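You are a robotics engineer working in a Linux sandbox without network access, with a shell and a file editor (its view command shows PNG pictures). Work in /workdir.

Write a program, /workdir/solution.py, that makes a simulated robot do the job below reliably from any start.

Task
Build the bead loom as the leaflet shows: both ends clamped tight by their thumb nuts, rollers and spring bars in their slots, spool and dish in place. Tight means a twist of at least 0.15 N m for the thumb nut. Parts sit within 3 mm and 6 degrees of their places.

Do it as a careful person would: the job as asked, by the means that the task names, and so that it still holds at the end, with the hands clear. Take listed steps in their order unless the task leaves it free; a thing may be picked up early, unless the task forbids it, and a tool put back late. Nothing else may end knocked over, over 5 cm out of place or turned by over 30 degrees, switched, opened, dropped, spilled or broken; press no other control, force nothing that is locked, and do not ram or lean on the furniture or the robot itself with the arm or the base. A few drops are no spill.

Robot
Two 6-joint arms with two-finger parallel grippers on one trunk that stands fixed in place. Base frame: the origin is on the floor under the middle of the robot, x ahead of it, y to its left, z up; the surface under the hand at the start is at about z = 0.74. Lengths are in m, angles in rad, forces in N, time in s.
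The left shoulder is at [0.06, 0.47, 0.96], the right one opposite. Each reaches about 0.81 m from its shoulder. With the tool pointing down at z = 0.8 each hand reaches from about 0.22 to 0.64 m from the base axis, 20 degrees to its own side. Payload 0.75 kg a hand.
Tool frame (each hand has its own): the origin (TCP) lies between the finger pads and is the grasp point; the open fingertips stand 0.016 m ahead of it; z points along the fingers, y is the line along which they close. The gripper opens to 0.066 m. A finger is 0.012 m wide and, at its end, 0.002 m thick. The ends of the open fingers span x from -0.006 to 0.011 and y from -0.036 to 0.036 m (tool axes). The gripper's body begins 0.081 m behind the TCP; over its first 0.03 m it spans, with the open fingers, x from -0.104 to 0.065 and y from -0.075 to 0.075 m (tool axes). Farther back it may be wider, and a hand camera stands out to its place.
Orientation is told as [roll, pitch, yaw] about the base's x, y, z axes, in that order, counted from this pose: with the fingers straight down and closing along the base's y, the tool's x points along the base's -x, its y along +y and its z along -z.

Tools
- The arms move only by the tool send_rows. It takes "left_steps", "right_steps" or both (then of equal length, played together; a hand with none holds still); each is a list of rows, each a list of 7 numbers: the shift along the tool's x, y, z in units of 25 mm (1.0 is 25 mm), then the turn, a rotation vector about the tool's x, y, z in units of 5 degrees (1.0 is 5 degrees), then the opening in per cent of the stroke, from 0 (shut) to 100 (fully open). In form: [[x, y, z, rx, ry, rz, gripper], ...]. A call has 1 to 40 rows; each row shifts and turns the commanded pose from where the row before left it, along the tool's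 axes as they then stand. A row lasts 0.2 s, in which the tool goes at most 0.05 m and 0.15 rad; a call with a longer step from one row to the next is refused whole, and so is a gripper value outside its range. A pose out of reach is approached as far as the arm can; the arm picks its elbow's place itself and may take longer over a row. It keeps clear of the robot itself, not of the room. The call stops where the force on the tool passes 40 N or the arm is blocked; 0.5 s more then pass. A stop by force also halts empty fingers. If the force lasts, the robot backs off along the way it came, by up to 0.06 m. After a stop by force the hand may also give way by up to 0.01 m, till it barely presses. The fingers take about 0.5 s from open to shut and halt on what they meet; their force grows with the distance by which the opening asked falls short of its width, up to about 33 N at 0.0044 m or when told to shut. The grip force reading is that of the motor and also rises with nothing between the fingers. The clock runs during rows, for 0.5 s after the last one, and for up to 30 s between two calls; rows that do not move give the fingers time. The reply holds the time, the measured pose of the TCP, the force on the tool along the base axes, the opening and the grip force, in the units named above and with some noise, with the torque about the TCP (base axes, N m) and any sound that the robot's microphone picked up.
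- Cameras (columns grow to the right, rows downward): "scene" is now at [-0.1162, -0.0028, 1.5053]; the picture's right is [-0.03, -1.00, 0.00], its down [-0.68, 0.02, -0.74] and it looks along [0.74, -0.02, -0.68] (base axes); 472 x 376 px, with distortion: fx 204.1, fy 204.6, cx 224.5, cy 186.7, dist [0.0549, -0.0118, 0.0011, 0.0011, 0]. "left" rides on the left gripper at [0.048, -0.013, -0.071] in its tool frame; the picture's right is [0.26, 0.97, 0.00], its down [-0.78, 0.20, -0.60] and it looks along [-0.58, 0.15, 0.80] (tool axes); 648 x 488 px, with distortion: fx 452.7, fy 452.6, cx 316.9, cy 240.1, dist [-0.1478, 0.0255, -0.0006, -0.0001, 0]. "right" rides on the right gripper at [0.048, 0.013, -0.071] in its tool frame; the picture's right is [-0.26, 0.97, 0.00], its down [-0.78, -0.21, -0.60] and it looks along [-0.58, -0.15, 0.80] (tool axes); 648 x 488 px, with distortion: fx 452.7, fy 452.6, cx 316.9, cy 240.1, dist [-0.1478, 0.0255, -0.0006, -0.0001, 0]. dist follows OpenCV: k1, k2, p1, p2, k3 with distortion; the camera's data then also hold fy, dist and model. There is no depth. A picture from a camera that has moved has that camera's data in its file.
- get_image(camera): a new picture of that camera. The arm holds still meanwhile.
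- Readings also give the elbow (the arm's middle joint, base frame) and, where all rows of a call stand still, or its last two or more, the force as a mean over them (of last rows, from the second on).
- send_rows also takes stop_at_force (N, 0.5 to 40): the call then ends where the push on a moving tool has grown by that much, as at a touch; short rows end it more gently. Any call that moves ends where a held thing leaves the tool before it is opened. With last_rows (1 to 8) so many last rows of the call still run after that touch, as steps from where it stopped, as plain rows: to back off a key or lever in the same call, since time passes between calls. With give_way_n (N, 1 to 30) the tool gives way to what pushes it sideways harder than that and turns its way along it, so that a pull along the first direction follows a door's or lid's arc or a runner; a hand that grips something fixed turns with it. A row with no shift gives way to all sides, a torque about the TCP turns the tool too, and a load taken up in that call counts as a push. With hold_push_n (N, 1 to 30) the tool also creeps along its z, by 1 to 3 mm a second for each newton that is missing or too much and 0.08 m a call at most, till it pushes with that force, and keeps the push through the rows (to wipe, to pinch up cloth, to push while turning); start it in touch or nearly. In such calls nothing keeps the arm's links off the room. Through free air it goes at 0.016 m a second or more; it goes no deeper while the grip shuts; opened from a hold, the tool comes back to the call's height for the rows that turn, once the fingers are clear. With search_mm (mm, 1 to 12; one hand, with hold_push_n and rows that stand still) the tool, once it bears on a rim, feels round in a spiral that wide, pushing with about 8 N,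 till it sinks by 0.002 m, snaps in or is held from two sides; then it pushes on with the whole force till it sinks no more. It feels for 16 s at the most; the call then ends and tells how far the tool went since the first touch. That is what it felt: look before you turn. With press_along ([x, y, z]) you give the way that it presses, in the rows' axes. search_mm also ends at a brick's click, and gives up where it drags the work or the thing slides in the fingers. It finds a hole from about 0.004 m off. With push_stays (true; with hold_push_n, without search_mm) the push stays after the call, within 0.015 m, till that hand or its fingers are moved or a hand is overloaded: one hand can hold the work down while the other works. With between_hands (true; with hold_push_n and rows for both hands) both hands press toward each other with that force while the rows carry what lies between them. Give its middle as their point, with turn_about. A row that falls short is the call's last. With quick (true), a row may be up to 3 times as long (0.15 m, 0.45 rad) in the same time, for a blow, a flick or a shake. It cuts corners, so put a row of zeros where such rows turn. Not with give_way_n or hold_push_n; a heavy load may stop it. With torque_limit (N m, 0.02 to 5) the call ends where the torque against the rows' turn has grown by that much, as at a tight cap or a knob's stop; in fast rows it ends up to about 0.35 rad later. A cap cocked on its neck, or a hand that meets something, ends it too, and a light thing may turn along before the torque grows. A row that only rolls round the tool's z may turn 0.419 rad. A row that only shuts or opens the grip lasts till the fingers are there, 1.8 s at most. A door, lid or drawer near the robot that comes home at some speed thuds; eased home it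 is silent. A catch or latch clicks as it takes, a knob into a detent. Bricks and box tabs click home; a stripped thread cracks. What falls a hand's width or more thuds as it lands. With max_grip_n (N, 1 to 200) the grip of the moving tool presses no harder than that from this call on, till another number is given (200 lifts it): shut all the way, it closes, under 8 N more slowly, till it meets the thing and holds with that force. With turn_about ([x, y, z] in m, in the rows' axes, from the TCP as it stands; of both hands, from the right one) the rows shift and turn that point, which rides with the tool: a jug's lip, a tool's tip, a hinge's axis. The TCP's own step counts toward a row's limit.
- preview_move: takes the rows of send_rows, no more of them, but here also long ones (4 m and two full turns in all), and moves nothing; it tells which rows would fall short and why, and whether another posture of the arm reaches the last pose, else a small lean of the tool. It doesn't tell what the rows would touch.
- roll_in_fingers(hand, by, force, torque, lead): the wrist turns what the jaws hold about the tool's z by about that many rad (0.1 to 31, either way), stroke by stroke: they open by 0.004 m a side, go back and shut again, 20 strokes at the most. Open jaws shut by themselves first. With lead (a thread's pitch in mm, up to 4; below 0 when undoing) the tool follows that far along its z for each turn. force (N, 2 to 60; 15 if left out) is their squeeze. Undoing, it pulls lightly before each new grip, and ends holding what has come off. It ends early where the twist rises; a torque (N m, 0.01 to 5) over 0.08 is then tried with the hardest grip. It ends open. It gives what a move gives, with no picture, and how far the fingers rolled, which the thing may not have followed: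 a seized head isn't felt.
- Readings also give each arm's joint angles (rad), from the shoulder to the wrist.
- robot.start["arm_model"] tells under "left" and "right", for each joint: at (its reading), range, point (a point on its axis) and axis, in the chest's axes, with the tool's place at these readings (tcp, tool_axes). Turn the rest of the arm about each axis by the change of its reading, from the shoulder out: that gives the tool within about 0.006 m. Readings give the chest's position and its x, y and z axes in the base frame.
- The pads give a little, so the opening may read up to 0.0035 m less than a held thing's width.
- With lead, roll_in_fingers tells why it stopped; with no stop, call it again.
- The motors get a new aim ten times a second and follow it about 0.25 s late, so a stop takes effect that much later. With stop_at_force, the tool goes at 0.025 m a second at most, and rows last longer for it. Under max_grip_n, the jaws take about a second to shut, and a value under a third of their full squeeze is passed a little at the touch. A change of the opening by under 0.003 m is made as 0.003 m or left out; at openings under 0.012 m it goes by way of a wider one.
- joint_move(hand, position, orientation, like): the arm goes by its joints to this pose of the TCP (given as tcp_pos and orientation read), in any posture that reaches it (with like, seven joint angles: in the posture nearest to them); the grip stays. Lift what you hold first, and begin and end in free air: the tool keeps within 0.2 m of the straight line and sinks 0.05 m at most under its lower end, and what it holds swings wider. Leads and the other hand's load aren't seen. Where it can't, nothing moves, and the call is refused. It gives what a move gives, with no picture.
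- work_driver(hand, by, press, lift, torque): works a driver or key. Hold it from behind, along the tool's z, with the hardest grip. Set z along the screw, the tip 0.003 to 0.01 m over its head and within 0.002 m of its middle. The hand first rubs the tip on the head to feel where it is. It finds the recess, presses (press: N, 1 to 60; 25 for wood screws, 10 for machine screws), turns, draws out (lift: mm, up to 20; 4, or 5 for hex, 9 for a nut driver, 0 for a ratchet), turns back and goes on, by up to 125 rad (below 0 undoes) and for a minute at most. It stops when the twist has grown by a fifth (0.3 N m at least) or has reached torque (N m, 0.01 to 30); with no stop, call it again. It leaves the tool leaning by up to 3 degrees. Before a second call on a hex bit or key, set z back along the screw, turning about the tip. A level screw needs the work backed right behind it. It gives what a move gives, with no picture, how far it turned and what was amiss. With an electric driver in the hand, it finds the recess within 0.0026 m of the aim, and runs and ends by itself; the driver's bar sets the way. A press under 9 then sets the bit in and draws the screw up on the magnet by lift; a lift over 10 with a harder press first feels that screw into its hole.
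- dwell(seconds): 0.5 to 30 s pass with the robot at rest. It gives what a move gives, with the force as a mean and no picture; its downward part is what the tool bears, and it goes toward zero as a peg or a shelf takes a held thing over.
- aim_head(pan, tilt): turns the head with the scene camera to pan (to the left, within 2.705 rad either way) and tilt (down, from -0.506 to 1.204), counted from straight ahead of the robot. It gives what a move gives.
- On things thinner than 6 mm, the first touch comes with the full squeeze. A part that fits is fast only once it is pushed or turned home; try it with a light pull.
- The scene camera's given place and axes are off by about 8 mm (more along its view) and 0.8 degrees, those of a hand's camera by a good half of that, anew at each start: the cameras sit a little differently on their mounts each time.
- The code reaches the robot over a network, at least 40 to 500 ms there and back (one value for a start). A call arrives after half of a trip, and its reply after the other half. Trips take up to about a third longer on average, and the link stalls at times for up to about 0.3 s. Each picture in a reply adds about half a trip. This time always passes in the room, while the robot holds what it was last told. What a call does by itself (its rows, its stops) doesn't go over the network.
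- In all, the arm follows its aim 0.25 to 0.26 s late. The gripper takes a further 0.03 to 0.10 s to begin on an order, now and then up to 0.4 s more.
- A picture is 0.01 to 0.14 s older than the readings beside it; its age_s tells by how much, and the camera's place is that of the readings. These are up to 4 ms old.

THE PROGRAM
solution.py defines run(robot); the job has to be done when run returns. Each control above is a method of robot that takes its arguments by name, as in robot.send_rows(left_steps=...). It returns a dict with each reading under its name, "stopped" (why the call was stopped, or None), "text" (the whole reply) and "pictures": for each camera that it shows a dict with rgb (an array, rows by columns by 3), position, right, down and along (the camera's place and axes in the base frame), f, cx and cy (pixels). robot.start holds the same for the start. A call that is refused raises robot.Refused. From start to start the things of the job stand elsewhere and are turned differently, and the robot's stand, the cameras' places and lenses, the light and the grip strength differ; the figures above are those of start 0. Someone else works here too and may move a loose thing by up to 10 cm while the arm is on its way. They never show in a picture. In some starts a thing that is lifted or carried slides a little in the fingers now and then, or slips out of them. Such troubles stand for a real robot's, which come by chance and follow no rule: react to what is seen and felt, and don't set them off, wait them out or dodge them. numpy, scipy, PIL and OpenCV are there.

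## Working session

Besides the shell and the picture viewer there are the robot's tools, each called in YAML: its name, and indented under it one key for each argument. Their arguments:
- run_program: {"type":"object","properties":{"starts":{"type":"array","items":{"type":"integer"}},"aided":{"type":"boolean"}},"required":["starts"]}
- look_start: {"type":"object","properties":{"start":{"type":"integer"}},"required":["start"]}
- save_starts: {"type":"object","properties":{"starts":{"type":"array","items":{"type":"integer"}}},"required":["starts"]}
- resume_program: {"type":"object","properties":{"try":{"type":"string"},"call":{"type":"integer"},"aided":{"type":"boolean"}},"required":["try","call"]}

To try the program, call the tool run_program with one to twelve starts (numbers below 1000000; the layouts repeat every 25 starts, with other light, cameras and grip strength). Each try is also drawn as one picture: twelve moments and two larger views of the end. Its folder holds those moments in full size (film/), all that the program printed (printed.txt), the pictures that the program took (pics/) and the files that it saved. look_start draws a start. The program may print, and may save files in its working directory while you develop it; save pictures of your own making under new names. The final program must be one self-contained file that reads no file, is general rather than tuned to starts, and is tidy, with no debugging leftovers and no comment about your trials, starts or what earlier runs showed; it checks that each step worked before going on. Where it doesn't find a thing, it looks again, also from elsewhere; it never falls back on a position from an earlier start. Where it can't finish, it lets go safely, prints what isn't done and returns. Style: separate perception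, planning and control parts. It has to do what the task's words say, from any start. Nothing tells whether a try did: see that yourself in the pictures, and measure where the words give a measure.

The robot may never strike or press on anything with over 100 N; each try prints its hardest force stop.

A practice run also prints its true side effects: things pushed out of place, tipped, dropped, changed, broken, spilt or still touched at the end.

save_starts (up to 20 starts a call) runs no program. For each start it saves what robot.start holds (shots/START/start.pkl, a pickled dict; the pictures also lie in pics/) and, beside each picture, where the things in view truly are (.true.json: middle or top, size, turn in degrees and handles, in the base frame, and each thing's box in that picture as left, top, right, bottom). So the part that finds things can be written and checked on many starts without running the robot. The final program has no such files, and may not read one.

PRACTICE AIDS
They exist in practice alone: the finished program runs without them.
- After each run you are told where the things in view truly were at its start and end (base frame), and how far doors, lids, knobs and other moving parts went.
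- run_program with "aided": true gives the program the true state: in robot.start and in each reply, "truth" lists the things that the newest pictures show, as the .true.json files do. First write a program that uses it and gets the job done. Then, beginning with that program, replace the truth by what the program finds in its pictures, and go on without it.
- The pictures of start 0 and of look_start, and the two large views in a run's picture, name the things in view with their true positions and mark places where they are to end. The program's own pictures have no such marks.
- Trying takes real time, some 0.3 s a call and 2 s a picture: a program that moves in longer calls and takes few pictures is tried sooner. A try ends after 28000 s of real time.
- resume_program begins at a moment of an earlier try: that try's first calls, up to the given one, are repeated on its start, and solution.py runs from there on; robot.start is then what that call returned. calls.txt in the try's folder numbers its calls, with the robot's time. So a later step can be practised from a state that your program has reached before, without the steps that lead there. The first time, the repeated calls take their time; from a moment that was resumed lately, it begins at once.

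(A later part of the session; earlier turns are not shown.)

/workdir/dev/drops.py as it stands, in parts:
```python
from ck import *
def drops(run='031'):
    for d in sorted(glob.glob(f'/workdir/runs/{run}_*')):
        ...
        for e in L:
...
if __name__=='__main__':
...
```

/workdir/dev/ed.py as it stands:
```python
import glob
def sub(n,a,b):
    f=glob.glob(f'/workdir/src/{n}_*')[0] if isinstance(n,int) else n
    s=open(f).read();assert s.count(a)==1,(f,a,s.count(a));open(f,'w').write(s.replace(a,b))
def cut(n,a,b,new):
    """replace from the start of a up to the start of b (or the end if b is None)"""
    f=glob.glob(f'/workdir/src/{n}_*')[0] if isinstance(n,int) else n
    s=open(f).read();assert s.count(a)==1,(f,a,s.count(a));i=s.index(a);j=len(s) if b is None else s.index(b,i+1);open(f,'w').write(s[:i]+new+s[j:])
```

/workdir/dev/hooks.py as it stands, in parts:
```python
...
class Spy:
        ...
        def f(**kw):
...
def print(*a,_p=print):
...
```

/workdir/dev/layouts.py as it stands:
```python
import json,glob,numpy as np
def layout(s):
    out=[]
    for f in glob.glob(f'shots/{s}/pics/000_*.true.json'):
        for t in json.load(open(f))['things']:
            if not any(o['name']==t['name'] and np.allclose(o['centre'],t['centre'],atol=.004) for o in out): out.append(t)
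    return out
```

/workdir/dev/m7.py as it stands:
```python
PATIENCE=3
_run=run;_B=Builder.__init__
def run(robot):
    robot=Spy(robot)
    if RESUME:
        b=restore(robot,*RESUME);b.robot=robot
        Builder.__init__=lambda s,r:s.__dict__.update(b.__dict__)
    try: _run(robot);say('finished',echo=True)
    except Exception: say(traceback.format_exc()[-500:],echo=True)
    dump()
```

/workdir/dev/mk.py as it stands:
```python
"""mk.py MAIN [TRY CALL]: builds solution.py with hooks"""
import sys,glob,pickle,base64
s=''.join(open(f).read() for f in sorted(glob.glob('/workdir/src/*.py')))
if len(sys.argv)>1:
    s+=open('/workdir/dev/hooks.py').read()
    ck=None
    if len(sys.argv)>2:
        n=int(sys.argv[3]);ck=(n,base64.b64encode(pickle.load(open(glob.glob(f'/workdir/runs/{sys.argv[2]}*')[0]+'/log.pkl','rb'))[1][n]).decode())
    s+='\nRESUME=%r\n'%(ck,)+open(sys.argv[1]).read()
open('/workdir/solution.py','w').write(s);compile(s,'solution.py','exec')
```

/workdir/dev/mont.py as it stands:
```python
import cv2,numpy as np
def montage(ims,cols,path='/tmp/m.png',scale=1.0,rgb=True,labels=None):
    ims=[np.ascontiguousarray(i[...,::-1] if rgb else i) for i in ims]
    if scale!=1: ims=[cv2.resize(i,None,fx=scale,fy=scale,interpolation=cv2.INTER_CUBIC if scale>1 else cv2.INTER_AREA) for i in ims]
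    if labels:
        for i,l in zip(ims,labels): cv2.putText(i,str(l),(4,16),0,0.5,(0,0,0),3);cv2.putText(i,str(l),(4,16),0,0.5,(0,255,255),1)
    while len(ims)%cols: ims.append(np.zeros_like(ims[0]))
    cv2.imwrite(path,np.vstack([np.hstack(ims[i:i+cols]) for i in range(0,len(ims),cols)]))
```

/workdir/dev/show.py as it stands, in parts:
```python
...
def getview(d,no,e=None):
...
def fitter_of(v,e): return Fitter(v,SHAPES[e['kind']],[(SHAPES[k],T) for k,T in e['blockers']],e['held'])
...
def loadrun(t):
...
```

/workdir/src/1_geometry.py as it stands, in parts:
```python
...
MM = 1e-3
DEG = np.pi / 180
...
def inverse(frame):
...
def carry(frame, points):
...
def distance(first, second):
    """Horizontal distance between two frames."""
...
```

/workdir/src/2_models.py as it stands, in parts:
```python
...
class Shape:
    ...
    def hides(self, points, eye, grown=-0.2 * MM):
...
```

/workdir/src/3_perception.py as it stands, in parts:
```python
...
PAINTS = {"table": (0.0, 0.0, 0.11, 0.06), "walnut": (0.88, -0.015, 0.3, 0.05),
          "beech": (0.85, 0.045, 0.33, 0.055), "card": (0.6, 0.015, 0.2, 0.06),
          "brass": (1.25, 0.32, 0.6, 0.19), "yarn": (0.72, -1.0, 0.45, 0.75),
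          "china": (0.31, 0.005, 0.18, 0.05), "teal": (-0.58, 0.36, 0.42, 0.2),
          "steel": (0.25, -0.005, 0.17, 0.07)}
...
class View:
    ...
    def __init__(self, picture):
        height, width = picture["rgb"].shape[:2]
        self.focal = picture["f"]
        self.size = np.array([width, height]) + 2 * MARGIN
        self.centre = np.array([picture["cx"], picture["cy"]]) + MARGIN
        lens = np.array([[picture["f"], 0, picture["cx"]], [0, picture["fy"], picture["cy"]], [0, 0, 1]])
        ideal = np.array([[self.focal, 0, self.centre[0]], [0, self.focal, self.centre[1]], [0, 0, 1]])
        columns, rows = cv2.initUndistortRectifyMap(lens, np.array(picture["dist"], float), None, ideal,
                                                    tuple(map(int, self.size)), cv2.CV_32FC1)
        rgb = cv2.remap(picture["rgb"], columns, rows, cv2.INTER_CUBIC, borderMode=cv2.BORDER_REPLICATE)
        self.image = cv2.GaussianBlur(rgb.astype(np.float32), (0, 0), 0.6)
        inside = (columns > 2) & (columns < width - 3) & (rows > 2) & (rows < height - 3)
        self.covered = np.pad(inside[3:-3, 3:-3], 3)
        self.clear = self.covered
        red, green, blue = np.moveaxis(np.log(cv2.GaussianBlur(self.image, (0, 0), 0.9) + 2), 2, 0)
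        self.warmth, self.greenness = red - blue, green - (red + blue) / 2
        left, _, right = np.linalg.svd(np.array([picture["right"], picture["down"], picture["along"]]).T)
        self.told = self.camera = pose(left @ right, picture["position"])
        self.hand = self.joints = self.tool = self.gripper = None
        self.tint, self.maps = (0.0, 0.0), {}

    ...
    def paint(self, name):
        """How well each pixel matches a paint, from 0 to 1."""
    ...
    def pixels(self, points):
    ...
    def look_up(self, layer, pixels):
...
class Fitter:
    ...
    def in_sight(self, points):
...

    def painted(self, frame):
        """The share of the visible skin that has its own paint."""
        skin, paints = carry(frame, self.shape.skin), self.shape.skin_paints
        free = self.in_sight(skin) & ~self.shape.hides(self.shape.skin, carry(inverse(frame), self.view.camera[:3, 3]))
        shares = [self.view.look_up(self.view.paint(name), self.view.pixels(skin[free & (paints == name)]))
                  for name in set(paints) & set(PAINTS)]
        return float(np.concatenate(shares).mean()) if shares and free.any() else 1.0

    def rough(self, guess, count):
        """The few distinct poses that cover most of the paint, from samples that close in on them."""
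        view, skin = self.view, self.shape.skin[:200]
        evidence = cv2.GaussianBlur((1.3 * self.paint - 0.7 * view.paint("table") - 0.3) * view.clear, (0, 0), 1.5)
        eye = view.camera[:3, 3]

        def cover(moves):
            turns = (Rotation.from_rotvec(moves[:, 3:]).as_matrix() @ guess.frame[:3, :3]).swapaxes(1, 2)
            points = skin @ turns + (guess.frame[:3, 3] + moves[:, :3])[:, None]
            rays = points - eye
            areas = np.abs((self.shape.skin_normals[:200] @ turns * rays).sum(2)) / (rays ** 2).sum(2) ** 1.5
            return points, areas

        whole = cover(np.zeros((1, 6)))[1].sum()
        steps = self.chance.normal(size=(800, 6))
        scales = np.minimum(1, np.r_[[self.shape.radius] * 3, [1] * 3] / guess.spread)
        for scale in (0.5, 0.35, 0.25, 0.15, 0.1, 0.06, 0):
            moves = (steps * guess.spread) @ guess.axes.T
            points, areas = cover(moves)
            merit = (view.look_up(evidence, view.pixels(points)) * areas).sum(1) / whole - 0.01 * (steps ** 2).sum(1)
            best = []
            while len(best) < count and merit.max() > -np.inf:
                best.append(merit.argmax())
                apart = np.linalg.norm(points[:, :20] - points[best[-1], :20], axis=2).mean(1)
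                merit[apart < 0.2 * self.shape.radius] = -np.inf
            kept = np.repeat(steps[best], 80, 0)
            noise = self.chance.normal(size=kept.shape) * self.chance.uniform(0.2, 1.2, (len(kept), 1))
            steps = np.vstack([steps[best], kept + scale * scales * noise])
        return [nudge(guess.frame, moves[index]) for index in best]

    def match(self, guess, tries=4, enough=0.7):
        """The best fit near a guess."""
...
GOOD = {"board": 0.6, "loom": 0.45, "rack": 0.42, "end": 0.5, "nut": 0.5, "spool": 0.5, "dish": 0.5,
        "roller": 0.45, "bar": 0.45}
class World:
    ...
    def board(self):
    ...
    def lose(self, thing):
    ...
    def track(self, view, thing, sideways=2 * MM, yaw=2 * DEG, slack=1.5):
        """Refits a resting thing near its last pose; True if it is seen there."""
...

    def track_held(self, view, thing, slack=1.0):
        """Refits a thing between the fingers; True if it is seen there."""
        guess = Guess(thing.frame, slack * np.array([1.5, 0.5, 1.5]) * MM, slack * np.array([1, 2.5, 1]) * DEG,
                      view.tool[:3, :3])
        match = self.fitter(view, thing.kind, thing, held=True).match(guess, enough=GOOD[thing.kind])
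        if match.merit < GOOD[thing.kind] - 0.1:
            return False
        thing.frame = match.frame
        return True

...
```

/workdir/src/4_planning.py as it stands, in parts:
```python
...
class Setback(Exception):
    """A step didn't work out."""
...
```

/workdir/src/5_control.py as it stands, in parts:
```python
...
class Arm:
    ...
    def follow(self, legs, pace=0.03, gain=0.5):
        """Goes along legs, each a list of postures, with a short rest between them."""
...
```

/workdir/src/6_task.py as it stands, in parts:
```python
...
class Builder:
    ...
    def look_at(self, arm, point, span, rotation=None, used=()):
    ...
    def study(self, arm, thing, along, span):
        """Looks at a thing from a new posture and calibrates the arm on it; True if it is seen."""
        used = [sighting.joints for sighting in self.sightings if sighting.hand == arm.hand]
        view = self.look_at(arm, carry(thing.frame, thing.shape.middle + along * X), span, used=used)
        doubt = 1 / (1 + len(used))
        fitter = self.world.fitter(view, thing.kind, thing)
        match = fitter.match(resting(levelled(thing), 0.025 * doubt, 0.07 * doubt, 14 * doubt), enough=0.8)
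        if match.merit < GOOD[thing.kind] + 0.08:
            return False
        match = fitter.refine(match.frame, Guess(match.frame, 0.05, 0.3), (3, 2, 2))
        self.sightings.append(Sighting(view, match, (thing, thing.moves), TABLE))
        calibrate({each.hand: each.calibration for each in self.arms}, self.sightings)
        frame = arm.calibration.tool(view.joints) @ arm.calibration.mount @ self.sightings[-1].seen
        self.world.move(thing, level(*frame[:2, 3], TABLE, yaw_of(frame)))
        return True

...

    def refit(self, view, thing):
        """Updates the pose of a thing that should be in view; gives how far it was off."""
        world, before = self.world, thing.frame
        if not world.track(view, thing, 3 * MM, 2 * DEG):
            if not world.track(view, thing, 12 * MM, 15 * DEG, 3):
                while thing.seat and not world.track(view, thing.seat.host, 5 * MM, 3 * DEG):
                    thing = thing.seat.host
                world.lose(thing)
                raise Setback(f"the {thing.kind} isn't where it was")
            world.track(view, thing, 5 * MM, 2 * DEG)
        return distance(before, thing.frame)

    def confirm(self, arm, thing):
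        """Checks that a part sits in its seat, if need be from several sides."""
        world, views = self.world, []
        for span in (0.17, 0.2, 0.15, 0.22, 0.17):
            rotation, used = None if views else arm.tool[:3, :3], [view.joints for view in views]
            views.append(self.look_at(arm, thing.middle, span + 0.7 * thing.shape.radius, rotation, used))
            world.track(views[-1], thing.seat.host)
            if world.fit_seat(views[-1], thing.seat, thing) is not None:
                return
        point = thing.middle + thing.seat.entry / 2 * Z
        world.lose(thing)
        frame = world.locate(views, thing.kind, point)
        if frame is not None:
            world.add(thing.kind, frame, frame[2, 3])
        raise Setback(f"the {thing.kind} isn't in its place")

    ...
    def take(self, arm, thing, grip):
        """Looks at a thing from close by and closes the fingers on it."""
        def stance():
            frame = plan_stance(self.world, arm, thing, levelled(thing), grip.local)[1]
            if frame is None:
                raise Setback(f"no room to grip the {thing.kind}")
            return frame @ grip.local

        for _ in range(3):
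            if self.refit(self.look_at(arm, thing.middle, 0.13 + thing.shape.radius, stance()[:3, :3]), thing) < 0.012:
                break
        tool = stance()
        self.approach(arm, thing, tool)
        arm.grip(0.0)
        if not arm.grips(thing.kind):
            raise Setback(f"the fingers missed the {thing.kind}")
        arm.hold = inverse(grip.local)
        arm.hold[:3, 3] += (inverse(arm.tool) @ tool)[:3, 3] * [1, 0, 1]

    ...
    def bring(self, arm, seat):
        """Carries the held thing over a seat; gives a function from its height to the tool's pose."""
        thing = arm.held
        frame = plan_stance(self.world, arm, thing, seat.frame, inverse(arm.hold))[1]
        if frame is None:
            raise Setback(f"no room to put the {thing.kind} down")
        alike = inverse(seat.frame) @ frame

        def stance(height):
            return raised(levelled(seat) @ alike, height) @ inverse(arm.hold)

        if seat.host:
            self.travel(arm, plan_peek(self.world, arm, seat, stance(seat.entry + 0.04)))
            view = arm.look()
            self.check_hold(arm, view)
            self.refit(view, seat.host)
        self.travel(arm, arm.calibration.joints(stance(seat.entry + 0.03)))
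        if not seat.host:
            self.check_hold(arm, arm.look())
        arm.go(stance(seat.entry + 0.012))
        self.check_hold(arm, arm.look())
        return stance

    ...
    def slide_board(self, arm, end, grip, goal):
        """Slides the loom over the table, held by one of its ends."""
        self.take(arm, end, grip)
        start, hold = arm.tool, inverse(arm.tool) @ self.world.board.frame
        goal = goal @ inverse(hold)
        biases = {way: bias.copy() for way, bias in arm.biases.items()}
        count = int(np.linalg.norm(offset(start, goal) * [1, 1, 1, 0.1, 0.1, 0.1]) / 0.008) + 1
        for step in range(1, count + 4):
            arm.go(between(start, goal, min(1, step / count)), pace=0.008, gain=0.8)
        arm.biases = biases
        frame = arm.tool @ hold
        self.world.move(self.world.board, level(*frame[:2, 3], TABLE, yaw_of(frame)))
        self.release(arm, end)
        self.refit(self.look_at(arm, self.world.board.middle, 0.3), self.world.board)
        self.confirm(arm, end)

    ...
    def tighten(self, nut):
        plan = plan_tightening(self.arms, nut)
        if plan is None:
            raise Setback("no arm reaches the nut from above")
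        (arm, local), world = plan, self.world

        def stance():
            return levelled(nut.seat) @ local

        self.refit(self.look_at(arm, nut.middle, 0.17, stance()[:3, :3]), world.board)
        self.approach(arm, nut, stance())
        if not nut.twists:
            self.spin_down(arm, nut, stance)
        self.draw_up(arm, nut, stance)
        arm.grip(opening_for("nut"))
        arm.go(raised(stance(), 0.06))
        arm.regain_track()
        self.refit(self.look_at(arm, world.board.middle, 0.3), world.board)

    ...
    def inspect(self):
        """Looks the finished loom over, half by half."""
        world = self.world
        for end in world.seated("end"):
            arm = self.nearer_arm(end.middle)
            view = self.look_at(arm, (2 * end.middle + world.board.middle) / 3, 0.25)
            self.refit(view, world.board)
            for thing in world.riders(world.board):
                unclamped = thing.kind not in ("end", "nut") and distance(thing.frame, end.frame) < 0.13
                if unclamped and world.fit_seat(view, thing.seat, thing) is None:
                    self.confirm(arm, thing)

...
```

```bash
cd /workdir; grep -E "LOCATE|SETBACK|CARRY_OUT|DROP|SEARCH" runs/032_start1/log.txt | cut -c1-150 | head -70; awk '$1<=17' runs/032_start1/log.txt | grep -E "fit|cal" | cut -c1-120
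```

```text
16 26s SETBACK the board isn't where it was
72 154s CARRY_OUT right end[ 349.6 -260.1  740. ]->end[369.   -6.8 760. ] cost 1.5 lean 0
127 239s CARRY_OUT left end[440.4 264.9 740. ]->end[469.5  83.1 760.6] cost 1.5 lean 0
159 294s CARRY_OUT right nut[ 542.3 -214.2  739.7]->nut[327.1  -2.6 769.9] cost 0.3 lean 0
171 322s DROP nut row 4 of 15 [456. -93. 796.]
173 324s SETBACK let fall
177 329s SEARCH 
183 340s LOCATE nut 1 [ 499. -200.  750.] (array([ 501., -201.,  754.]), 'up -1.00')
191 357s LOCATE nut 4 [ 501. -201.  747.] (array([ 501., -201.,  753.]), 'up -1.00')
191 357s CARRY_OUT right nut[ 520.6 -147.5  739.5]->nut[327.4  -2.7 769.1] cost 0.3 lean 0
200 390s DROP nut row 9 of 16 [320.  -2. 886.]
202 392s SETBACK let fall
206 397s SEARCH 
208 402s LOCATE nut 1 [392. -50. 750.] (array([406., -54., 752.]), 'up 0.00')
216 425s LOCATE nut 4 [399. -55. 752.] (array([399., -54., 753.]), 'up -1.00')
216 425s CARRY_OUT right nut[ 500.8 -200.7  753.1]->nut[ 400.  -150.   752.7] cost 7.5 lean 42
218 458s SETBACK the nut isn't where it was
222 464s SEARCH 
224 467s LOCATE nut 1 [ 501. -202.  750.] (array([ 502., -201.,  754.]), 'up -1.00')
232 489s LOCATE nut 4 [ 502. -201.  747.] (array([ 501., -201.,  753.]), 'up -1.00')
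232 489s CARRY_OUT right nut[399.  -54.  753.4]->nut[ 370.  -195.   752.7] cost 7.2 lean 42
251 551s CARRY_OUT right nut[ 370.  -195.   752.7]->nut[ 370. -195.  740.] cost 1.8 lean 45
269 588s CARRY_OUT right nut[ 370. -195.  740.]->nut[328.1  -3.9 769.9] cost 0.3 lean 0
291 627s CARRY_OUT right nut[ 500.9 -200.6  753. ]->nut[ 370.  -195.   752.7] cost 7.2 lean 42
293 662s SETBACK the nut isn't where it was
297 668s SEARCH 
299 671s LOCATE nut 1 [ 503. -202.  750.] (array([ 502., -201.,  754.]), 'up -1.00')
307 692s LOCATE nut 4 [ 502. -201.  747.] (array([ 501., -201.,  753.]), 'up -1.00')
307 692s CARRY_OUT right nut[ 500.9 -200.6  752.9]->nut[ 370.  -195.   752.7] cost 7.2 lean 42
325 752s CARRY_OUT right nut[ 370.  -195.   752.7]->nut[ 370. -195.  740.] cost 1.8 lean 45
345 791s CARRY_OUT right nut[ 370. -195.  740.]->nut[435.9  62.3 769.8] cost 1.2 lean 20
367 825s CARRY_OUT left roller[572.3 223.9 755.9]->roller[258.7 -45.5 789.1] cost 1.1 lean 8
390 863s CARRY_OUT left roller[588.2 293.1 755.7]->roller[503.2 106.7 789.6] cost 1.1 lean 8
412 899s CARRY_OUT left bar[580.1 255.  755.9]->bar[284.7 -27.2 815.6] cost 0.6 lean 0
442 944s CARRY_OUT left bar[562.3 181.8 754.9]->bar[476.5  89.7 815.2] cost 0.8 lean 0
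466 981s CARRY_OUT right spool[ 623.4 -159.1  739.5]->spool[400.1  -1.1 760.4] cost 0.5 lean 20
476 1007s DROP spool row 6 of 12 [453. -16. 809.]
478 1009s SETBACK let fall
482 1014s SEARCH 
484 1018s LOCATE spool 1 [526. -23. 757.] (array([528., -39., 754.]), 'up 0.00')
492 1035s LOCATE spool 4 [528. -22. 754.] (array([527., -39., 754.]), 'up 0.01')
492 1035s CARRY_OUT right spool[526.9 -39.3 754.1]->spool[ 370.  -195.   739.3] cost 1.5 lean 45
511 1081s CARRY_OUT right spool[ 370.  -195.   739.3]->spool[400.6  -1.5 760.4] cost 0.3 lean 10
534 1118s CARRY_OUT right dish[ 519.1 -345.7  739.9]->dish[368.7  51.8 753.1] cost 0.7 lean 10
543 1138s DROP dish row 6 of 22 [ 507. -191.  844.]
545 1141s SETBACK let fall
549 1145s SEARCH 
551 1150s LOCATE dish 1 [ 519. -277.  754.] (array([ 520., -277.,  740.]), 'up 1.00')
559 1167s LOCATE dish 4 [ 520. -277.  750.] (array([ 519., -278.,  740.]), 'up 1.00')
559 1167s CARRY_OUT right dish[ 519.5 -277.5  740. ]->dish[368.7  50.3 752.5] cost 0.7 lean 10
6 10s   fit 6 board  m0.87 e0.91 p0.59 s0.94 [-28.57   2.09  -6.65   1.7   -1.05 171.96]
6 10s   fit 6 board  m0.77 e0.77 p0.66 s0.94 [-0.12  0.04  0.05  0.06 -0.03  0.01]
8 13s   fit 8 board  m0.96 e0.96 p0.65 s0.80 [-1.49 -3.49  1.75  0.44  1.19 -0.34]
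8 13s   cal [0.]
10 18s   fit 10 board  m0.95 e0.95 p0.73 s0.91 [ 1.26  2.32 -1.06 -0.24 -0.01  0.4 ]
10 18s   cal [1.1 0.8]
12 22s   fit 12 board  m0.67 e0.96 p0.39 s0.91 [-1.04 -1.21  2.    0.25  0.4  -0.14]
14 24s   fit 14 board  m0.65 e0.93 p0.39 s0.75 [-0.43 -0.92  1.34  0.23  0.4  -0.05]
16 26s   fit 16 board  m0.66 e0.96 p0.37 s0.79 [-0.8  -1.42  1.38  0.19  0.45 -0.12]
```

```bash
cd /workdir; grep -E "fit (241|322|338|259) " runs/032_start6/log.txt | cut -c1-150; grep -E "fit (218|293|309|234) " runs/032_start1/log.txt | cut -c1-150; cd dev; python multi.py 032_start6:241,322,259 032_start1:218,12,16
```

```text
241 437s   fit 241 nut  m0.31 e0.65 p0.21 s1.00 [-0.25 -0.37  0.09 -0.27  0.09 -0.  ]
241 437s   fit 241 nut  m0.32 e0.65 p0.22 s1.00 [-0.19 -0.38 -0.11 -0.7   0.34  0.58]
259 510s   fit 259 nut  m0.53 e0.61 p0.51 s1.00 [ 0.06  0.08 -0.07 -0.03  0.22 -0.  ]
322 654s   fit 322 nut  m0.35 e0.67 p0.25 s1.00 [-0.57 -0.47  0.19 -0.39  0.01 -0.  ]
322 654s   fit 322 nut  m0.34 e0.65 p0.25 s1.00 [-0.59 -0.51  0.06 -0.49 -0.13 -0.89]
338 718s   fit 338 nut  m0.40 e0.66 p0.30 s1.00 [-0.36 -0.45  0.25 -0.28 -0.01 -0.  ]
338 718s   fit 338 nut  m0.39 e0.66 p0.30 s1.00 [-0.54 -0.65  0.08 -0.2  -0.79 -3.66]
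218 458s   fit 218 nut  m0.47 e0.65 p0.40 s1.00 [-0.08 -0.06  0.46 -0.18 -0.02 -0.  ]
218 458s   fit 218 nut  m0.48 e0.65 p0.41 s1.00 [ 0.02 -0.18  0.01 -0.48 -0.08 -2.16]
234 526s   fit 234 nut  m0.61 e0.61 p0.65 s1.00 [-0.5   0.26  0.19  0.04  0.31 -0.  ]
293 662s   fit 293 nut  m0.46 e0.64 p0.41 s1.00 [-0.28 -0.29  0.4  -0.13 -0.05 -0.  ]
293 662s   fit 293 nut  m0.47 e0.64 p0.42 s1.00 [-0.25 -0.29  0.32 -0.23 -0.02 -2.13]
309 726s   fit 309 nut  m0.47 e0.66 p0.39 s1.00 [ 0.01 -0.26  0.75 -0.21 -0.07 -0.  ]
309 726s   fit 309 nut  m0.50 e0.68 p0.41 s1.00 [ 0.17 -0.45  0.   -0.56 -0.02  2.1 ]
309 726s   fit 309 nut  m0.46 e0.65 p0.40 s1.00 [-0.2   0.19  0.82 -0.18 -0.01 -0.  ]
```

View /tmp/m.png

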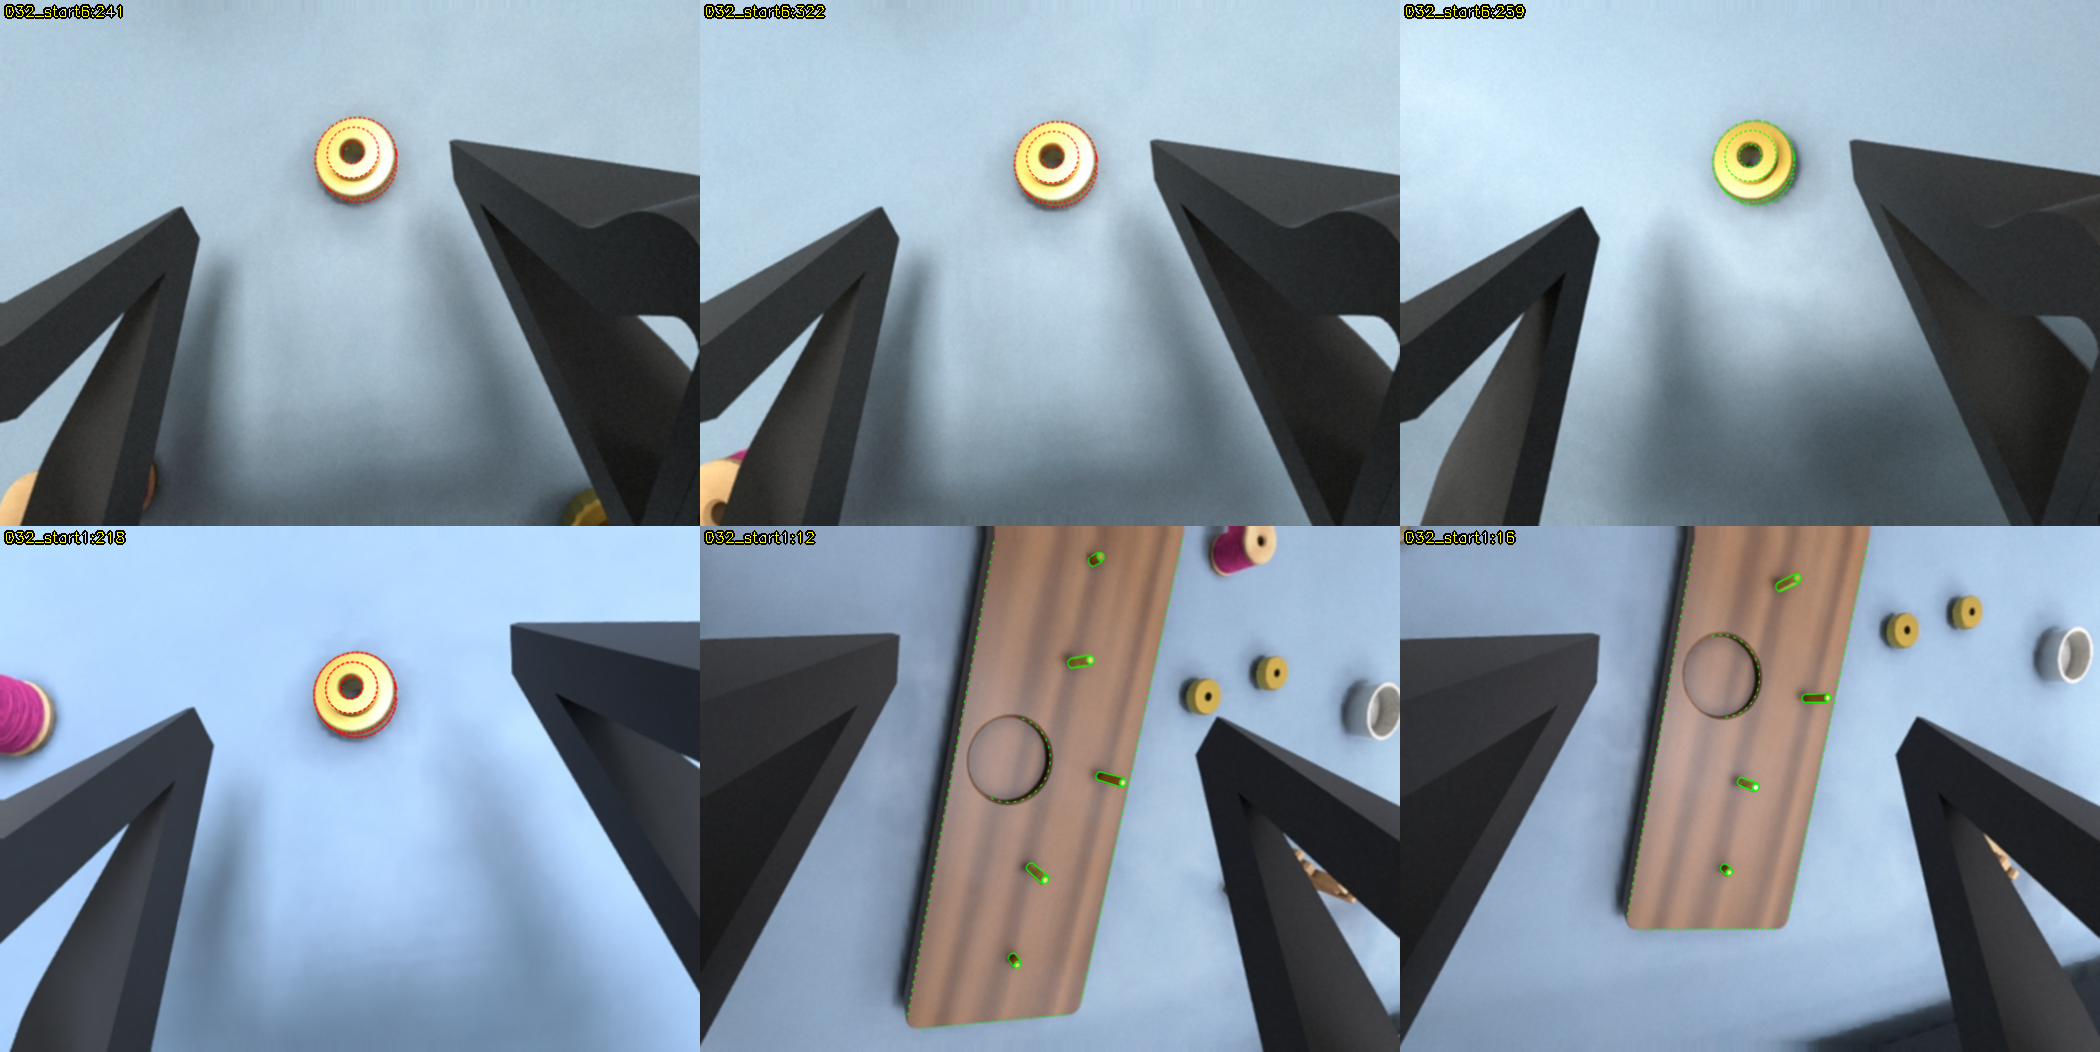

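```bash
cd /workdir; awk '$1>=438 && $1<=460' runs/032_start3/log.txt | cut -c1-170
```

```text
439 769s   grip 39.0 -> 38.7 0.1 [371.43  78.62 794.08]
440 771s   go r [361.85  61.08 833.8 ] err [-0.2   0.23  0.59  0.09 -0.07 -0.04] F [7.4, 10.8, -4.5] w38.7
440 771s CONFIRM right spool[370.3  78.7 760.5]
441 772s   go r [339.29  25.09 856.3 ] err [ 2.4   1.5   0.8   0.24  0.03 -0.31] F [6.0, 9.9, -2.2] w65.8
442 772s   fit 442 loom01  m0.75 e0.75 p0.92 s0.31 [0.69 0.37 0.13 0.33 0.09 0.16]
442 772s   fit 442 spool  m0.84 e0.84 p0.88 s1.00 [-0.48  0.17  0.72  0.65 -0.46 -0.  ]
442 772s CHECKPOINT
442 772s CARRY_OUT right dish[ 736.6 -216.1  740.8]->dish[404.5  26.9 753. ] cost 2.9 lean 45
442 772s TAKE right dish[ 736.6 -216.1  740.8] 
443 778s   go r [ 681.42 -227.16  798.34] err [ 3.16 -2.15  1.94  0.4  -0.31 -0.37] F [-8.3, -5.3, 4.4] w65.8
444 778s   fit 444 dish  m0.72 e0.72 p0.82 s1.00 [-1.92  1.69  1.38  0.39 -0.64  0.  ]
444 778s SETBACK no room to grip the dish
444 778s RECOVER
446 780s   grip 66.0 -> 65.8 0.1 [ 681.79 -225.87  799.  ]
447 782s   go r [ 681.95 -225.53  870.63] err [ 0.16  0.33  0.63 -0.01  0.16  0.11] F [2.2, 1.2, -5.8] w65.8
448 783s joint_move {'hand': 'right'} stopped: None 
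448 783s CHECKPOINT
448 783s CARRY_OUT right dish[ 734.7 -214.4  741.4]->dish[404.5  26.9 753. ] cost 3.2 lean 50
448 783s TAKE right dish[ 734.7 -214.4  741.4] 
449 787s   go r [ 671.58 -211.55  791.  ] err [-0.39  1.56 -0.67  0.17  0.11 -0.02] F [0.3, 1.5, 2.0] w65.8
450 787s   fit 450 dish  m0.76 e0.76 p0.75 s1.00 [-0.7   0.03  1.91  0.12 -0.94 -0.01]
451 789s   go r [ 702.35 -216.21  787.2 ] err [-0.17 -1.8  -0.56  0.    0.27 -0.13] F [-9.1, -4.8, 4.1] w61.8
452 790s   go r [ 713.57 -215.57  774.62] err [-1.96 -1.16 -2.22  0.03  0.51 -0.14] F [-11.7, -6.3, 4.8] w61.8
453 791s   go r [ 715.35 -214.93  775.33] err [-0.19 -0.52 -1.51 -0.05  0.17  0.  ] F [-11.7, -7.2, 4.4] w61.8
454 792s   go r [ 722.73 -215.39  770.41] err [-0.04 -0.98 -0.35 -0.17  0.23 -0.1 ] F [-12.4, -7.7, 4.1] w61.8
455 793s   go r [ 725.89 -215.    765.38] err [-0.72 -0.58 -2.17  0.05  0.11 -0.14] F [-11.3, -6.1, 5.5] w61.8
456 795s   grip 0.0 -> 47.8 26.5 [ 727.29 -214.47  766.49]
456 795s LIFT right dish[ 734.  -214.4  741.9]
457 796s   go r [ 726.4  -215.16  788.89] err [-0.89 -0.7  -7.6  -0.23  0.57  0.08] F [12.3, 7.0, -7.9] w47.8
457 796s BRING right dish[404.5  26.9 753. ]
458 802s DROP dish row 5 of 39 [ 729. -244.  945.]
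458 802s   go r [ 720.57 -242.06  968.56] err [ 312.48 -263.3   144.      3.8    -3.74 -130.  ] F [5.1, 1.8, -5.2] w51.8
459 803s joint_move {'hand': 'right'} stopped: None 
460 804s   grip 0.0 -> 0.0 20.2 [ 719.38 -240.98  962.61]
460 804s SETBACK let fall
460 804s RECOVER
```

```bash
cd /workdir/dev; cat > e12.py <<'EOF'
from ed import *
sub(3,'''        self.warmth, self.greenness = red - blue, green - (red + blue) / 2
''','''        self.warmth, self.greenness = red - blue, green - (red + blue) / 2
        self.glare = self.image[..., 0] > 245
''')
sub(3,'''        """The share of the visible skin that has its own paint."""
''','''        """The share of the visible skin that has its own paint, where no glare washes it out."""
''')
sub(3,'''        shares = [self.view.look_up(self.view.paint(name)''','''        free &= ~self.view.look_up(self.view.glare, self.view.pixels(skin))
        shares = [self.view.look_up(self.view.paint(name)''')
sub(6,'''        if match.merit < GOOD[thing.kind] + 0.08:
''','''        if match.merit < GOOD[thing.kind] + (0.08 if match.edges < 0.85 else -0.1):
''')
cut(6,'''    def refit(self, view, thing):''','''    def confirm(''','''    def refit(self, arm, view, thing):
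        """Updates the pose of a thing that should be in view; gives how far it was off.
        An empty hand looks again from elsewhere before it takes the thing to be gone."""
        world, before = self.world, thing.frame
        if not world.follow(view, thing):
            if not arm.held:
                view = self.look_at(arm, thing.middle, 0.17 + 0.7 * thing.shape.radius, used=[view.joints])
            if arm.held or not world.follow(view, thing):
                while thing.seat and not world.track(view, thing.seat.host, 5 * MM, 3 * DEG):
                    thing = thing.seat.host
                world.lose(thing)
                raise Setback(f"the {thing.kind} isn't where it was")
        return distance(before, thing.frame)

    def revisit(self, arm, thing, span, rotation=None):
        return self.refit(arm, self.look_at(arm, thing.middle, span, rotation), thing)

''')
sub(3,'''    def track_held(self, view, thing, slack=1.0):''','''    def follow(self, view, thing):
        """Tracks a thing that may have been nudged; True if it is seen."""
        if self.track(view, thing, 3 * MM, 2 * DEG):
            return True
        seen = self.track(view, thing, 12 * MM, 15 * DEG, 3)
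        if seen:
            self.track(view, thing, 5 * MM, 2 * DEG)
        return seen

    def track_held(self, view, thing, slack=1.0):''')
sub(6,'''            if self.refit(self.look_at(arm, thing.middle, 0.13 + thing.shape.radius, stance()[:3, :3]), thing) < 0.012:''','''            if self.revisit(arm, thing, 0.13 + thing.shape.radius, stance()[:3, :3]) < 0.012:''')
sub(6,'''            self.refit(view, seat.host)''','''            self.refit(arm, view, seat.host)''')
sub(6,'''        self.refit(self.look_at(arm, self.world.board.middle, 0.3), self.world.board)''','''        self.revisit(arm, self.world.board, 0.3)''')
sub(6,'''        self.refit(self.look_at(arm, nut.middle, 0.17, stance()[:3, :3]), world.board)''','''        self.refit(arm, self.look_at(arm, nut.middle, 0.17, stance()[:3, :3]), world.board)''')
sub(6,'''        self.refit(self.look_at(arm, world.board.middle, 0.3), world.board)''','''        self.revisit(arm, world.board, 0.3)''')
sub(6,'''            self.refit(view, world.board)''','''            self.refit(arm, view, world.board)''')
EOF
python e12.py; cat lib.py | head -40; cat multi.py; cat an20.py | head -50
```

```text
import sys,pickle,time,json,glob
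sys.path.insert(0,'/workdir/dev')
from mont import montage
for f in sorted(glob.glob('/workdir/src/[1-6]_*.py')): exec(compile(open(f).read(),f,'exec'))
np.set_printoptions(precision=2,suppress=True,linewidth=180)
LOOMS={'loom'+''.join(map(str,s)):draw_loom(s) for s in[(),(0,),(1,),(0,1)]};SHAPES.update(LOOMS);GOOD.update({k:.5 for k in LOOMS})
def reading(r,h): return pose(Rotation.from_euler('xyz',r[h+'_orientation']).as_matrix()@TOOL_DOWN,r[h+'_tcp_pos'])
def drawfit(v,shape,T,im=None,scale=1,col=(0,255,0),ft=None):
    if im is None: im=np.uint8(np.clip(cv2.resize(v.image,None,fx=scale,fy=scale,interpolation=cv2.INTER_CUBIC),0,255))
    P,A=shape.contour(carry(inverse(T),v.camera[:3,3]));W=carry(T,P);uv=v.pixels(W);d=unit(v.pixels(carry(T,P+1e-4*A))-uv)
    ok=ft.in_sight(W) if ft else v.look_up(v.covered,uv)
    for u,t in zip((uv[ok]+.5)*scale-.5,d[ok]*1.1*scale): cv2.line(im,tuple(np.int32((u-t)*16)),tuple(np.int32((u+t)*16)),col,1,cv2.LINE_AA,4)
    return im
def bundle(fitters,Ts,guesses,make,par,free,iters=3):
    from scipy.optimize import least_squares
    from scipy.spatial import cKDTree
    par=dict(par);Ts=list(Ts);nf=len(free)
    for it in range(iters):
        sh=make(**par);dsh=[make(**{**par,k:par[k]+.002}) for k in free];data=[]
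        for i,f in enumerate(fitters):
            f.shape=sh;v=f.view;Ts[i]=T=f.refine(Ts[i],guesses[i],(4,3,2)).frame;eye=carry(inverse(T),v.camera[:3,3])
            P,A=sh.contour(eye);ok=f.in_sight(carry(T,P));P,A=P[ok],A[ok];dP=[]
            for d in dsh:
                Q=d.contour(eye)[0];dd,j=cKDTree(Q).query(P);dP.append((Q[j]-P)*(dd<1e-5*5)[:,None]/.002)
            uv=v.pixels(carry(T,P));n=unit(v.pixels(carry(T,P+1e-4*A))-uv)[:,::-1]*[-1,1];off,st=v.find_edges(uv,n,4,f.paint)
            data.append((P,np.array(dP),uv+off[:,None]*n,n,np.sqrt(np.clip((st-2)/5,0,1))))
        def res(x):
            o=[x[:nf]*.3]
            for i,(P,dP,tg,n,w) in enumerate(data):
                T=nudge(Ts[i],x[nf+6*i:][:6]*1e-3);g=guesses[i]
                o+=[w*((tg-fitters[i].view.pixels(carry(T,P+np.tensordot(x[:nf],dP,1))))*n).sum(1),g.axes.T@offset(g.frame,T)/g.spread*.5]
            return np.concatenate(o)
        r=least_squares(res,np.zeros(nf+6*len(Ts)),loss='cauchy',f_scale=.6,max_nfev=20)
        for k,d in zip(free,r.x): par[k]+=d
        Ts=[nudge(T,r.x[nf+6*i:][:6]*1e-3) for i,T in enumerate(Ts)]
    print({k:round(float(x),3) for k,x in par.items()},'med %.2f'%np.median(np.abs(r.fun)))
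    return par,Ts
def mkview(pic,h,told,cal,width=.066,tint=None):
    v=View(pic);v.hand=h;v.joints=cal.kinematics.solve(v.told@inverse(told));v.place(cal,fingers(width))
    v.tint=tint or v.table_tint();return v
"""multi.py TRY:no TRY:no ...: overlays from several runs"""
from show import *
ims=[];lab=[];sc=1
for a in sys.argv[1:]:
    if a[0]=='x': sc=float(a[1:]);continue
    t,ns=a.split(':');d,L=loadrun(t)
    for no in map(int,ns.split(',')):
        E=[e for e in L if e['tag']=='fit' and e['no']==no];v=getview(d,no,E[0] if E else None);im=np.uint8(np.clip(cv2.resize(v.image,None,fx=sc,fy=sc,interpolation=cv2.INTER_CUBIC),0,255))
        for e in sorted(E,key=lambda e:e['merit']):
            if e['merit']>.45 or e['merit']==max(x['merit'] for x in E if x['kind']==e['kind']):
                v.camera=e['camera'];drawfit(v,SHAPES[e['kind']],e['frame'],im,sc,(0,255,0) if e['merit']>GOOD[e['kind']] else (255,0,0),fitter_of(v,e))
        ims.append(im);lab.append(f'{t}:{no}')
n=len(ims);cols=1 if n==1 else 2 if n<=4 else 3 if n<=9 else 4
montage(ims,cols,labels=lab,scale=min(1,2100/(cols*ims[0].shape[1])))
from drops import *
def tilt(kind,T): return np.degrees(np.arccos(np.clip(T[2,:3]@SHAPES[kind].axis,-1,1)))
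kinds=sys.argv[1].split(',')
for t,d,e in drops():
    if e['kind'] not in kinds: continue
    b=loadck(t,e['n']);w=b.world;c=np.array(e['truth']['centre']);k=e['kind'];V=[getview(d,x['no'],x) for x in e['views']];out=[];p=None
    t0=time.time()
    for v in V[:2]:
        o=[]
        for h in w.hints(v,k):
            r=w.locate([v],k,h)
            if r is None: o.append('-');continue
            m=carry(r,SHAPES[k].middle);ok=np.linalg.norm(m-c)<.04;o.append('Y' if ok else 'other')
            if ok and p is None: p=m
        out.append(' '.join(o))
        if p is not None: break
    t1=time.time()
    if p is None: p=c+.008;out.append('NOHINT')
    r=w.locate(V[2:],k,p);t2=time.time()
    if r is None: print(t[9:],k,e['n'],out,'NOT FOUND');continue
    th=w.add(k,r,r[2,3]);s=''
    m=plan_righting(w,b.arms,th) if toppled(th) else plan_move(w,b.arms,[th],w.open_seats(k) or list(table_spots(w,th,*b.arms)))
    s='no move' if not m.arm else '%s cost %.1f lean %.0f -> %s up%.0f'%(m.arm.hand,m.cost,np.degrees(np.arctan2(m.grip.local[0,2],-m.grip.local[2,2])),'seat' if m.seat.host else m.seat.frame[:2,3],uprightness(k,m.seat.frame))
    print(t[9:],k,e['n'],e['truth']['tilt'],out,((carry(r,SHAPES[k].middle)-c)*1e3).round(1),'tilt %.0f'%tilt(k,r),s,'%.0f+%.0f+%.0fs'%(t1-t0,t2-t1,time.time()-t2),flush=True)
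```

```bash
cd /workdir/dev; cat show.py | head -30; cat > an21.py <<'EOF'
from show import *
import collections
for t in sys.argv[1:]:
    d,L=loadrun(t);views={};out=[];gl=[]
    for e in L:
        if e['tag']!='fit' or e['merit']<.15 or e['merit']>.62: continue
        if e['no'] not in views: views={e['no']:getview(d,e['no'],e)};gl.append(views[e['no']].glare.mean())
        v=views[e['no']];v.camera=e['camera'];f=fitter_of(v,e);new=f.painted(e['frame']);g=v.glare;v.glare=g&False;old=f.painted(e['frame']);v.glare=g
        m=e['merit']*min(1,.2+1.3*new)/min(1,.2+1.3*old)
        if (m>GOOD[e['kind']])!=(e['merit']>GOOD[e['kind']]): out.append('%d %s %.2f>%.2f'%(e['no'],e['kind'],e['merit'],m))
    print(t,'glare max %.2f'%max(gl),len(out),'; '.join(out)[:900],flush=True)
EOF
(timeout 500 python an21.py 032_start6 032_start1 032_start8 > /tmp/a.txt 2>&1 &  timeout 500 python an21.py 032_start2 032_start3 032_start5 > /tmp/b.txt 2>&1; wait); cat /tmp/a.txt /tmp/b.txt
```

```text
"""show.py TRY [picture numbers]: overlays of the fits"""
from lib import *
def getview(d,no,e=None):
    calls=[int(l.split()[0]) for l in open(d+'/calls.txt') if 'get_image' in l];fs=[f for f in sorted(glob.glob(f'{d}/pics/*.png'),key=lambda f:int(f.split('/')[-1].split('_')[0])) if '/000_' not in f]
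    f=fs[calls.index(no)-len(calls)];p=json.load(open(f[:-4]+'.json'));p['rgb']=cv2.imread(f)[...,::-1].copy();v=View(p)
    if e: v.hand=e['hand'];v.joints=e['joints'];v.tool=e['tool'];v.camera=e['camera'];v.gripper=fingers(e['width']);v.tint=e['tint'];v.clear=v.covered&~v.silhouette(v.gripper,v.tool,4)
    return v
def fitter_of(v,e): return Fitter(v,SHAPES[e['kind']],[(SHAPES[k],T) for k,T in e['blockers']],e['held'])
def guess_of(e): return Guess(e['guess'],e['spread'][:3],e['spread'][3:],e['axes'][:3,:3])
def loadrun(t):
    d=glob.glob(f'/workdir/runs/{t}*')[0];return d,pickle.load(open(d+'/log.pkl','rb'))[0]
if __name__=='__main__':
    d,L=loadrun(sys.argv[1]);F=[e for e in L if e['tag']=='fit'];args=sys.argv[2:];sc=1
    if args and args[0].startswith('x'): sc=float(args.pop(0)[1:])
    nos=list(map(int,args)) or sorted({e['no'] for e in F});ims=[];lab=[]
    for no in nos:
        E=[e for e in F if e['no']==no];v=getview(d,no,E[0] if E else None);im=np.uint8(np.clip(cv2.resize(v.image,None,fx=sc,fy=sc,interpolation=cv2.INTER_CUBIC),0,255))
        for e in sorted(E,key=lambda e:e['merit']):
            if e['merit']>.4 or e['merit']==max(x['merit'] for x in E if x['kind']==e['kind']):
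                v.camera=e['camera'];drawfit(v,SHAPES[e['kind']],e['frame'],im,sc,(0,255,0) if e['merit']>GOOD[e['kind']] else (255,0,0),fitter_of(v,e))
        ims.append(im);lab.append(no)
    n=len(ims);cols=1 if n==1 else 2 if n<=4 else 3 if n<=9 else 4 if n<=16 else 5
    montage(ims,cols,labels=lab,scale=min(1,2100/(cols*ims[0].shape[1])))
032_start6 glare max 0.12 8 205 nut 0.52>0.48; 259 nut 0.53>0.46; 362 nut 0.54>0.47; 362 nut 0.53>0.49; 378 nut 0.56>0.47; 378 nut 0.58>0.43; 378 nut 0.61>0.49; 380 nut 0.53>0.48
032_start1 glare max 0.06 11 185 nut 0.50>0.46; 185 nut 0.47>0.56; 185 nut 0.46>0.59; 185 nut 0.42>0.55; 226 nut 0.50>0.57; 226 nut 0.48>0.53; 226 nut 0.44>0.50; 301 nut 0.50>0.57; 301 nut 0.46>0.55; 301 nut 0.49>0.61; 309 nut 0.50>0.43
032_start8 glare max 0.02 0 
032_start2 glare max 0.02 0 
032_start3 glare max 0.02 5 174 nut 0.50>0.50; 174 nut 0.56>0.46; 174 nut 0.52>0.47; 174 nut 0.53>0.48; 174 nut 0.54>0.50
032_start5 glare max 0.02 0 
```

```bash
cd /workdir/dev; cat > e13.py <<'EOF'
from ed import *
cut(3,'''    def painted(self, frame):''','''    def rough(''','''    def painted(self, frame):
        """The share of the visible skin that has its own paint, or glare in its stead."""
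        view, skin, paints = self.view, carry(frame, self.shape.skin), self.shape.skin_paints
        free = self.in_sight(skin) & ~self.shape.hides(self.shape.skin, carry(inverse(frame), view.camera[:3, 3]))
        pixels = {name: view.pixels(skin[free & (paints == name)]) for name in set(paints) & set(PAINTS)}
        shares = [np.maximum(view.look_up(view.paint(name), at), view.look_up(view.glare, at)) for name, at in pixels.items()]
        return float(np.concatenate(shares).mean()) if shares and free.any() else 1.0

''')
EOF
python e13.py; (timeout 500 python an21.py 032_start6 032_start1 032_start8 030_start25 030_start26 > /tmp/a.txt 2>&1 &  timeout 500 python an21.py 032_start2 032_start3 032_start5 030_start27 030_start28 030_start30 030_start34 > /tmp/b.txt 2>&1; wait); cat /tmp/a.txt /tmp/b.txt
```

```text
032_start6 glare max 0.12 13 241 nut 0.31>0.62; 241 nut 0.32>0.63; 322 nut 0.35>0.63; 322 nut 0.34>0.62; 338 nut 0.40>0.65; 338 nut 0.39>0.66; 346 nut 0.48>0.51; 354 nut 0.36>0.62; 354 nut 0.37>0.62; 370 nut 0.42>0.64; 370 nut 0.43>0.65; 388 nut 0.34>0.68; 388 nut 0.34>0.68
032_start1 glare max 0.06 31 185 nut 0.47>0.62; 185 nut 0.39>0.59; 185 nut 0.46>0.62; 185 nut 0.35>0.52; 185 nut 0.42>0.61; 210 nut 0.31>0.66; 210 nut 0.28>0.54; 210 nut 0.28>0.55; 210 nut 0.27>0.52; 210 nut 0.26>0.55; 218 nut 0.47>0.64; 218 nut 0.48>0.64; 226 nut 0.42>0.62; 226 nut 0.50>0.63; 226 nut 0.42>0.57; 226 nut 0.48>0.60; 226 nut 0.38>0.51; 226 nut 0.44>0.59; 226 nut 0.40>0.54; 226 nut 0.44>0.59; 293 nut 0.46>0.61; 293 nut 0.47>0.61; 301 nut 0.43>0.66; 301 nut 0.50>0.66; 301 nut 0.46>0.60; 301 nut 0.49>0.62; 301 nut 0.41>0.55; 301 nut 0.40>0.59; 301 nut 0.37>0.54; 309 nut 0.47>0.65; 309 nut 0.46>0.64
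032_start8 glare max 0.02 0 
030_start25 glare max 0.01 0 
030_start26 glare max 0.01 0 
032_start2 glare max 0.02 0 
032_start3 glare max 0.02 0 
032_start5 glare max 0.02 0 
030_start27 glare max 0.05 0 
030_start28 glare max 0.03 0 
030_start30 glare max 0.05 0 
030_start34 glare max 0.02 0 
```

```bash
cd /workdir; cp -r src src_bak_032; sed -i 's/^PATIENCE=3/PATIENCE=4/' dev/m7.py; python dev/mk.py dev/m7.py; cd dev; for s in 1 5 9; do timeout 200 python dry.py $s 2>&1 | tail -1 | cut -c1-250; done
```

```text
IndexError: list index out of range
IndexError: list index out of range
IndexError: list index out of range
```

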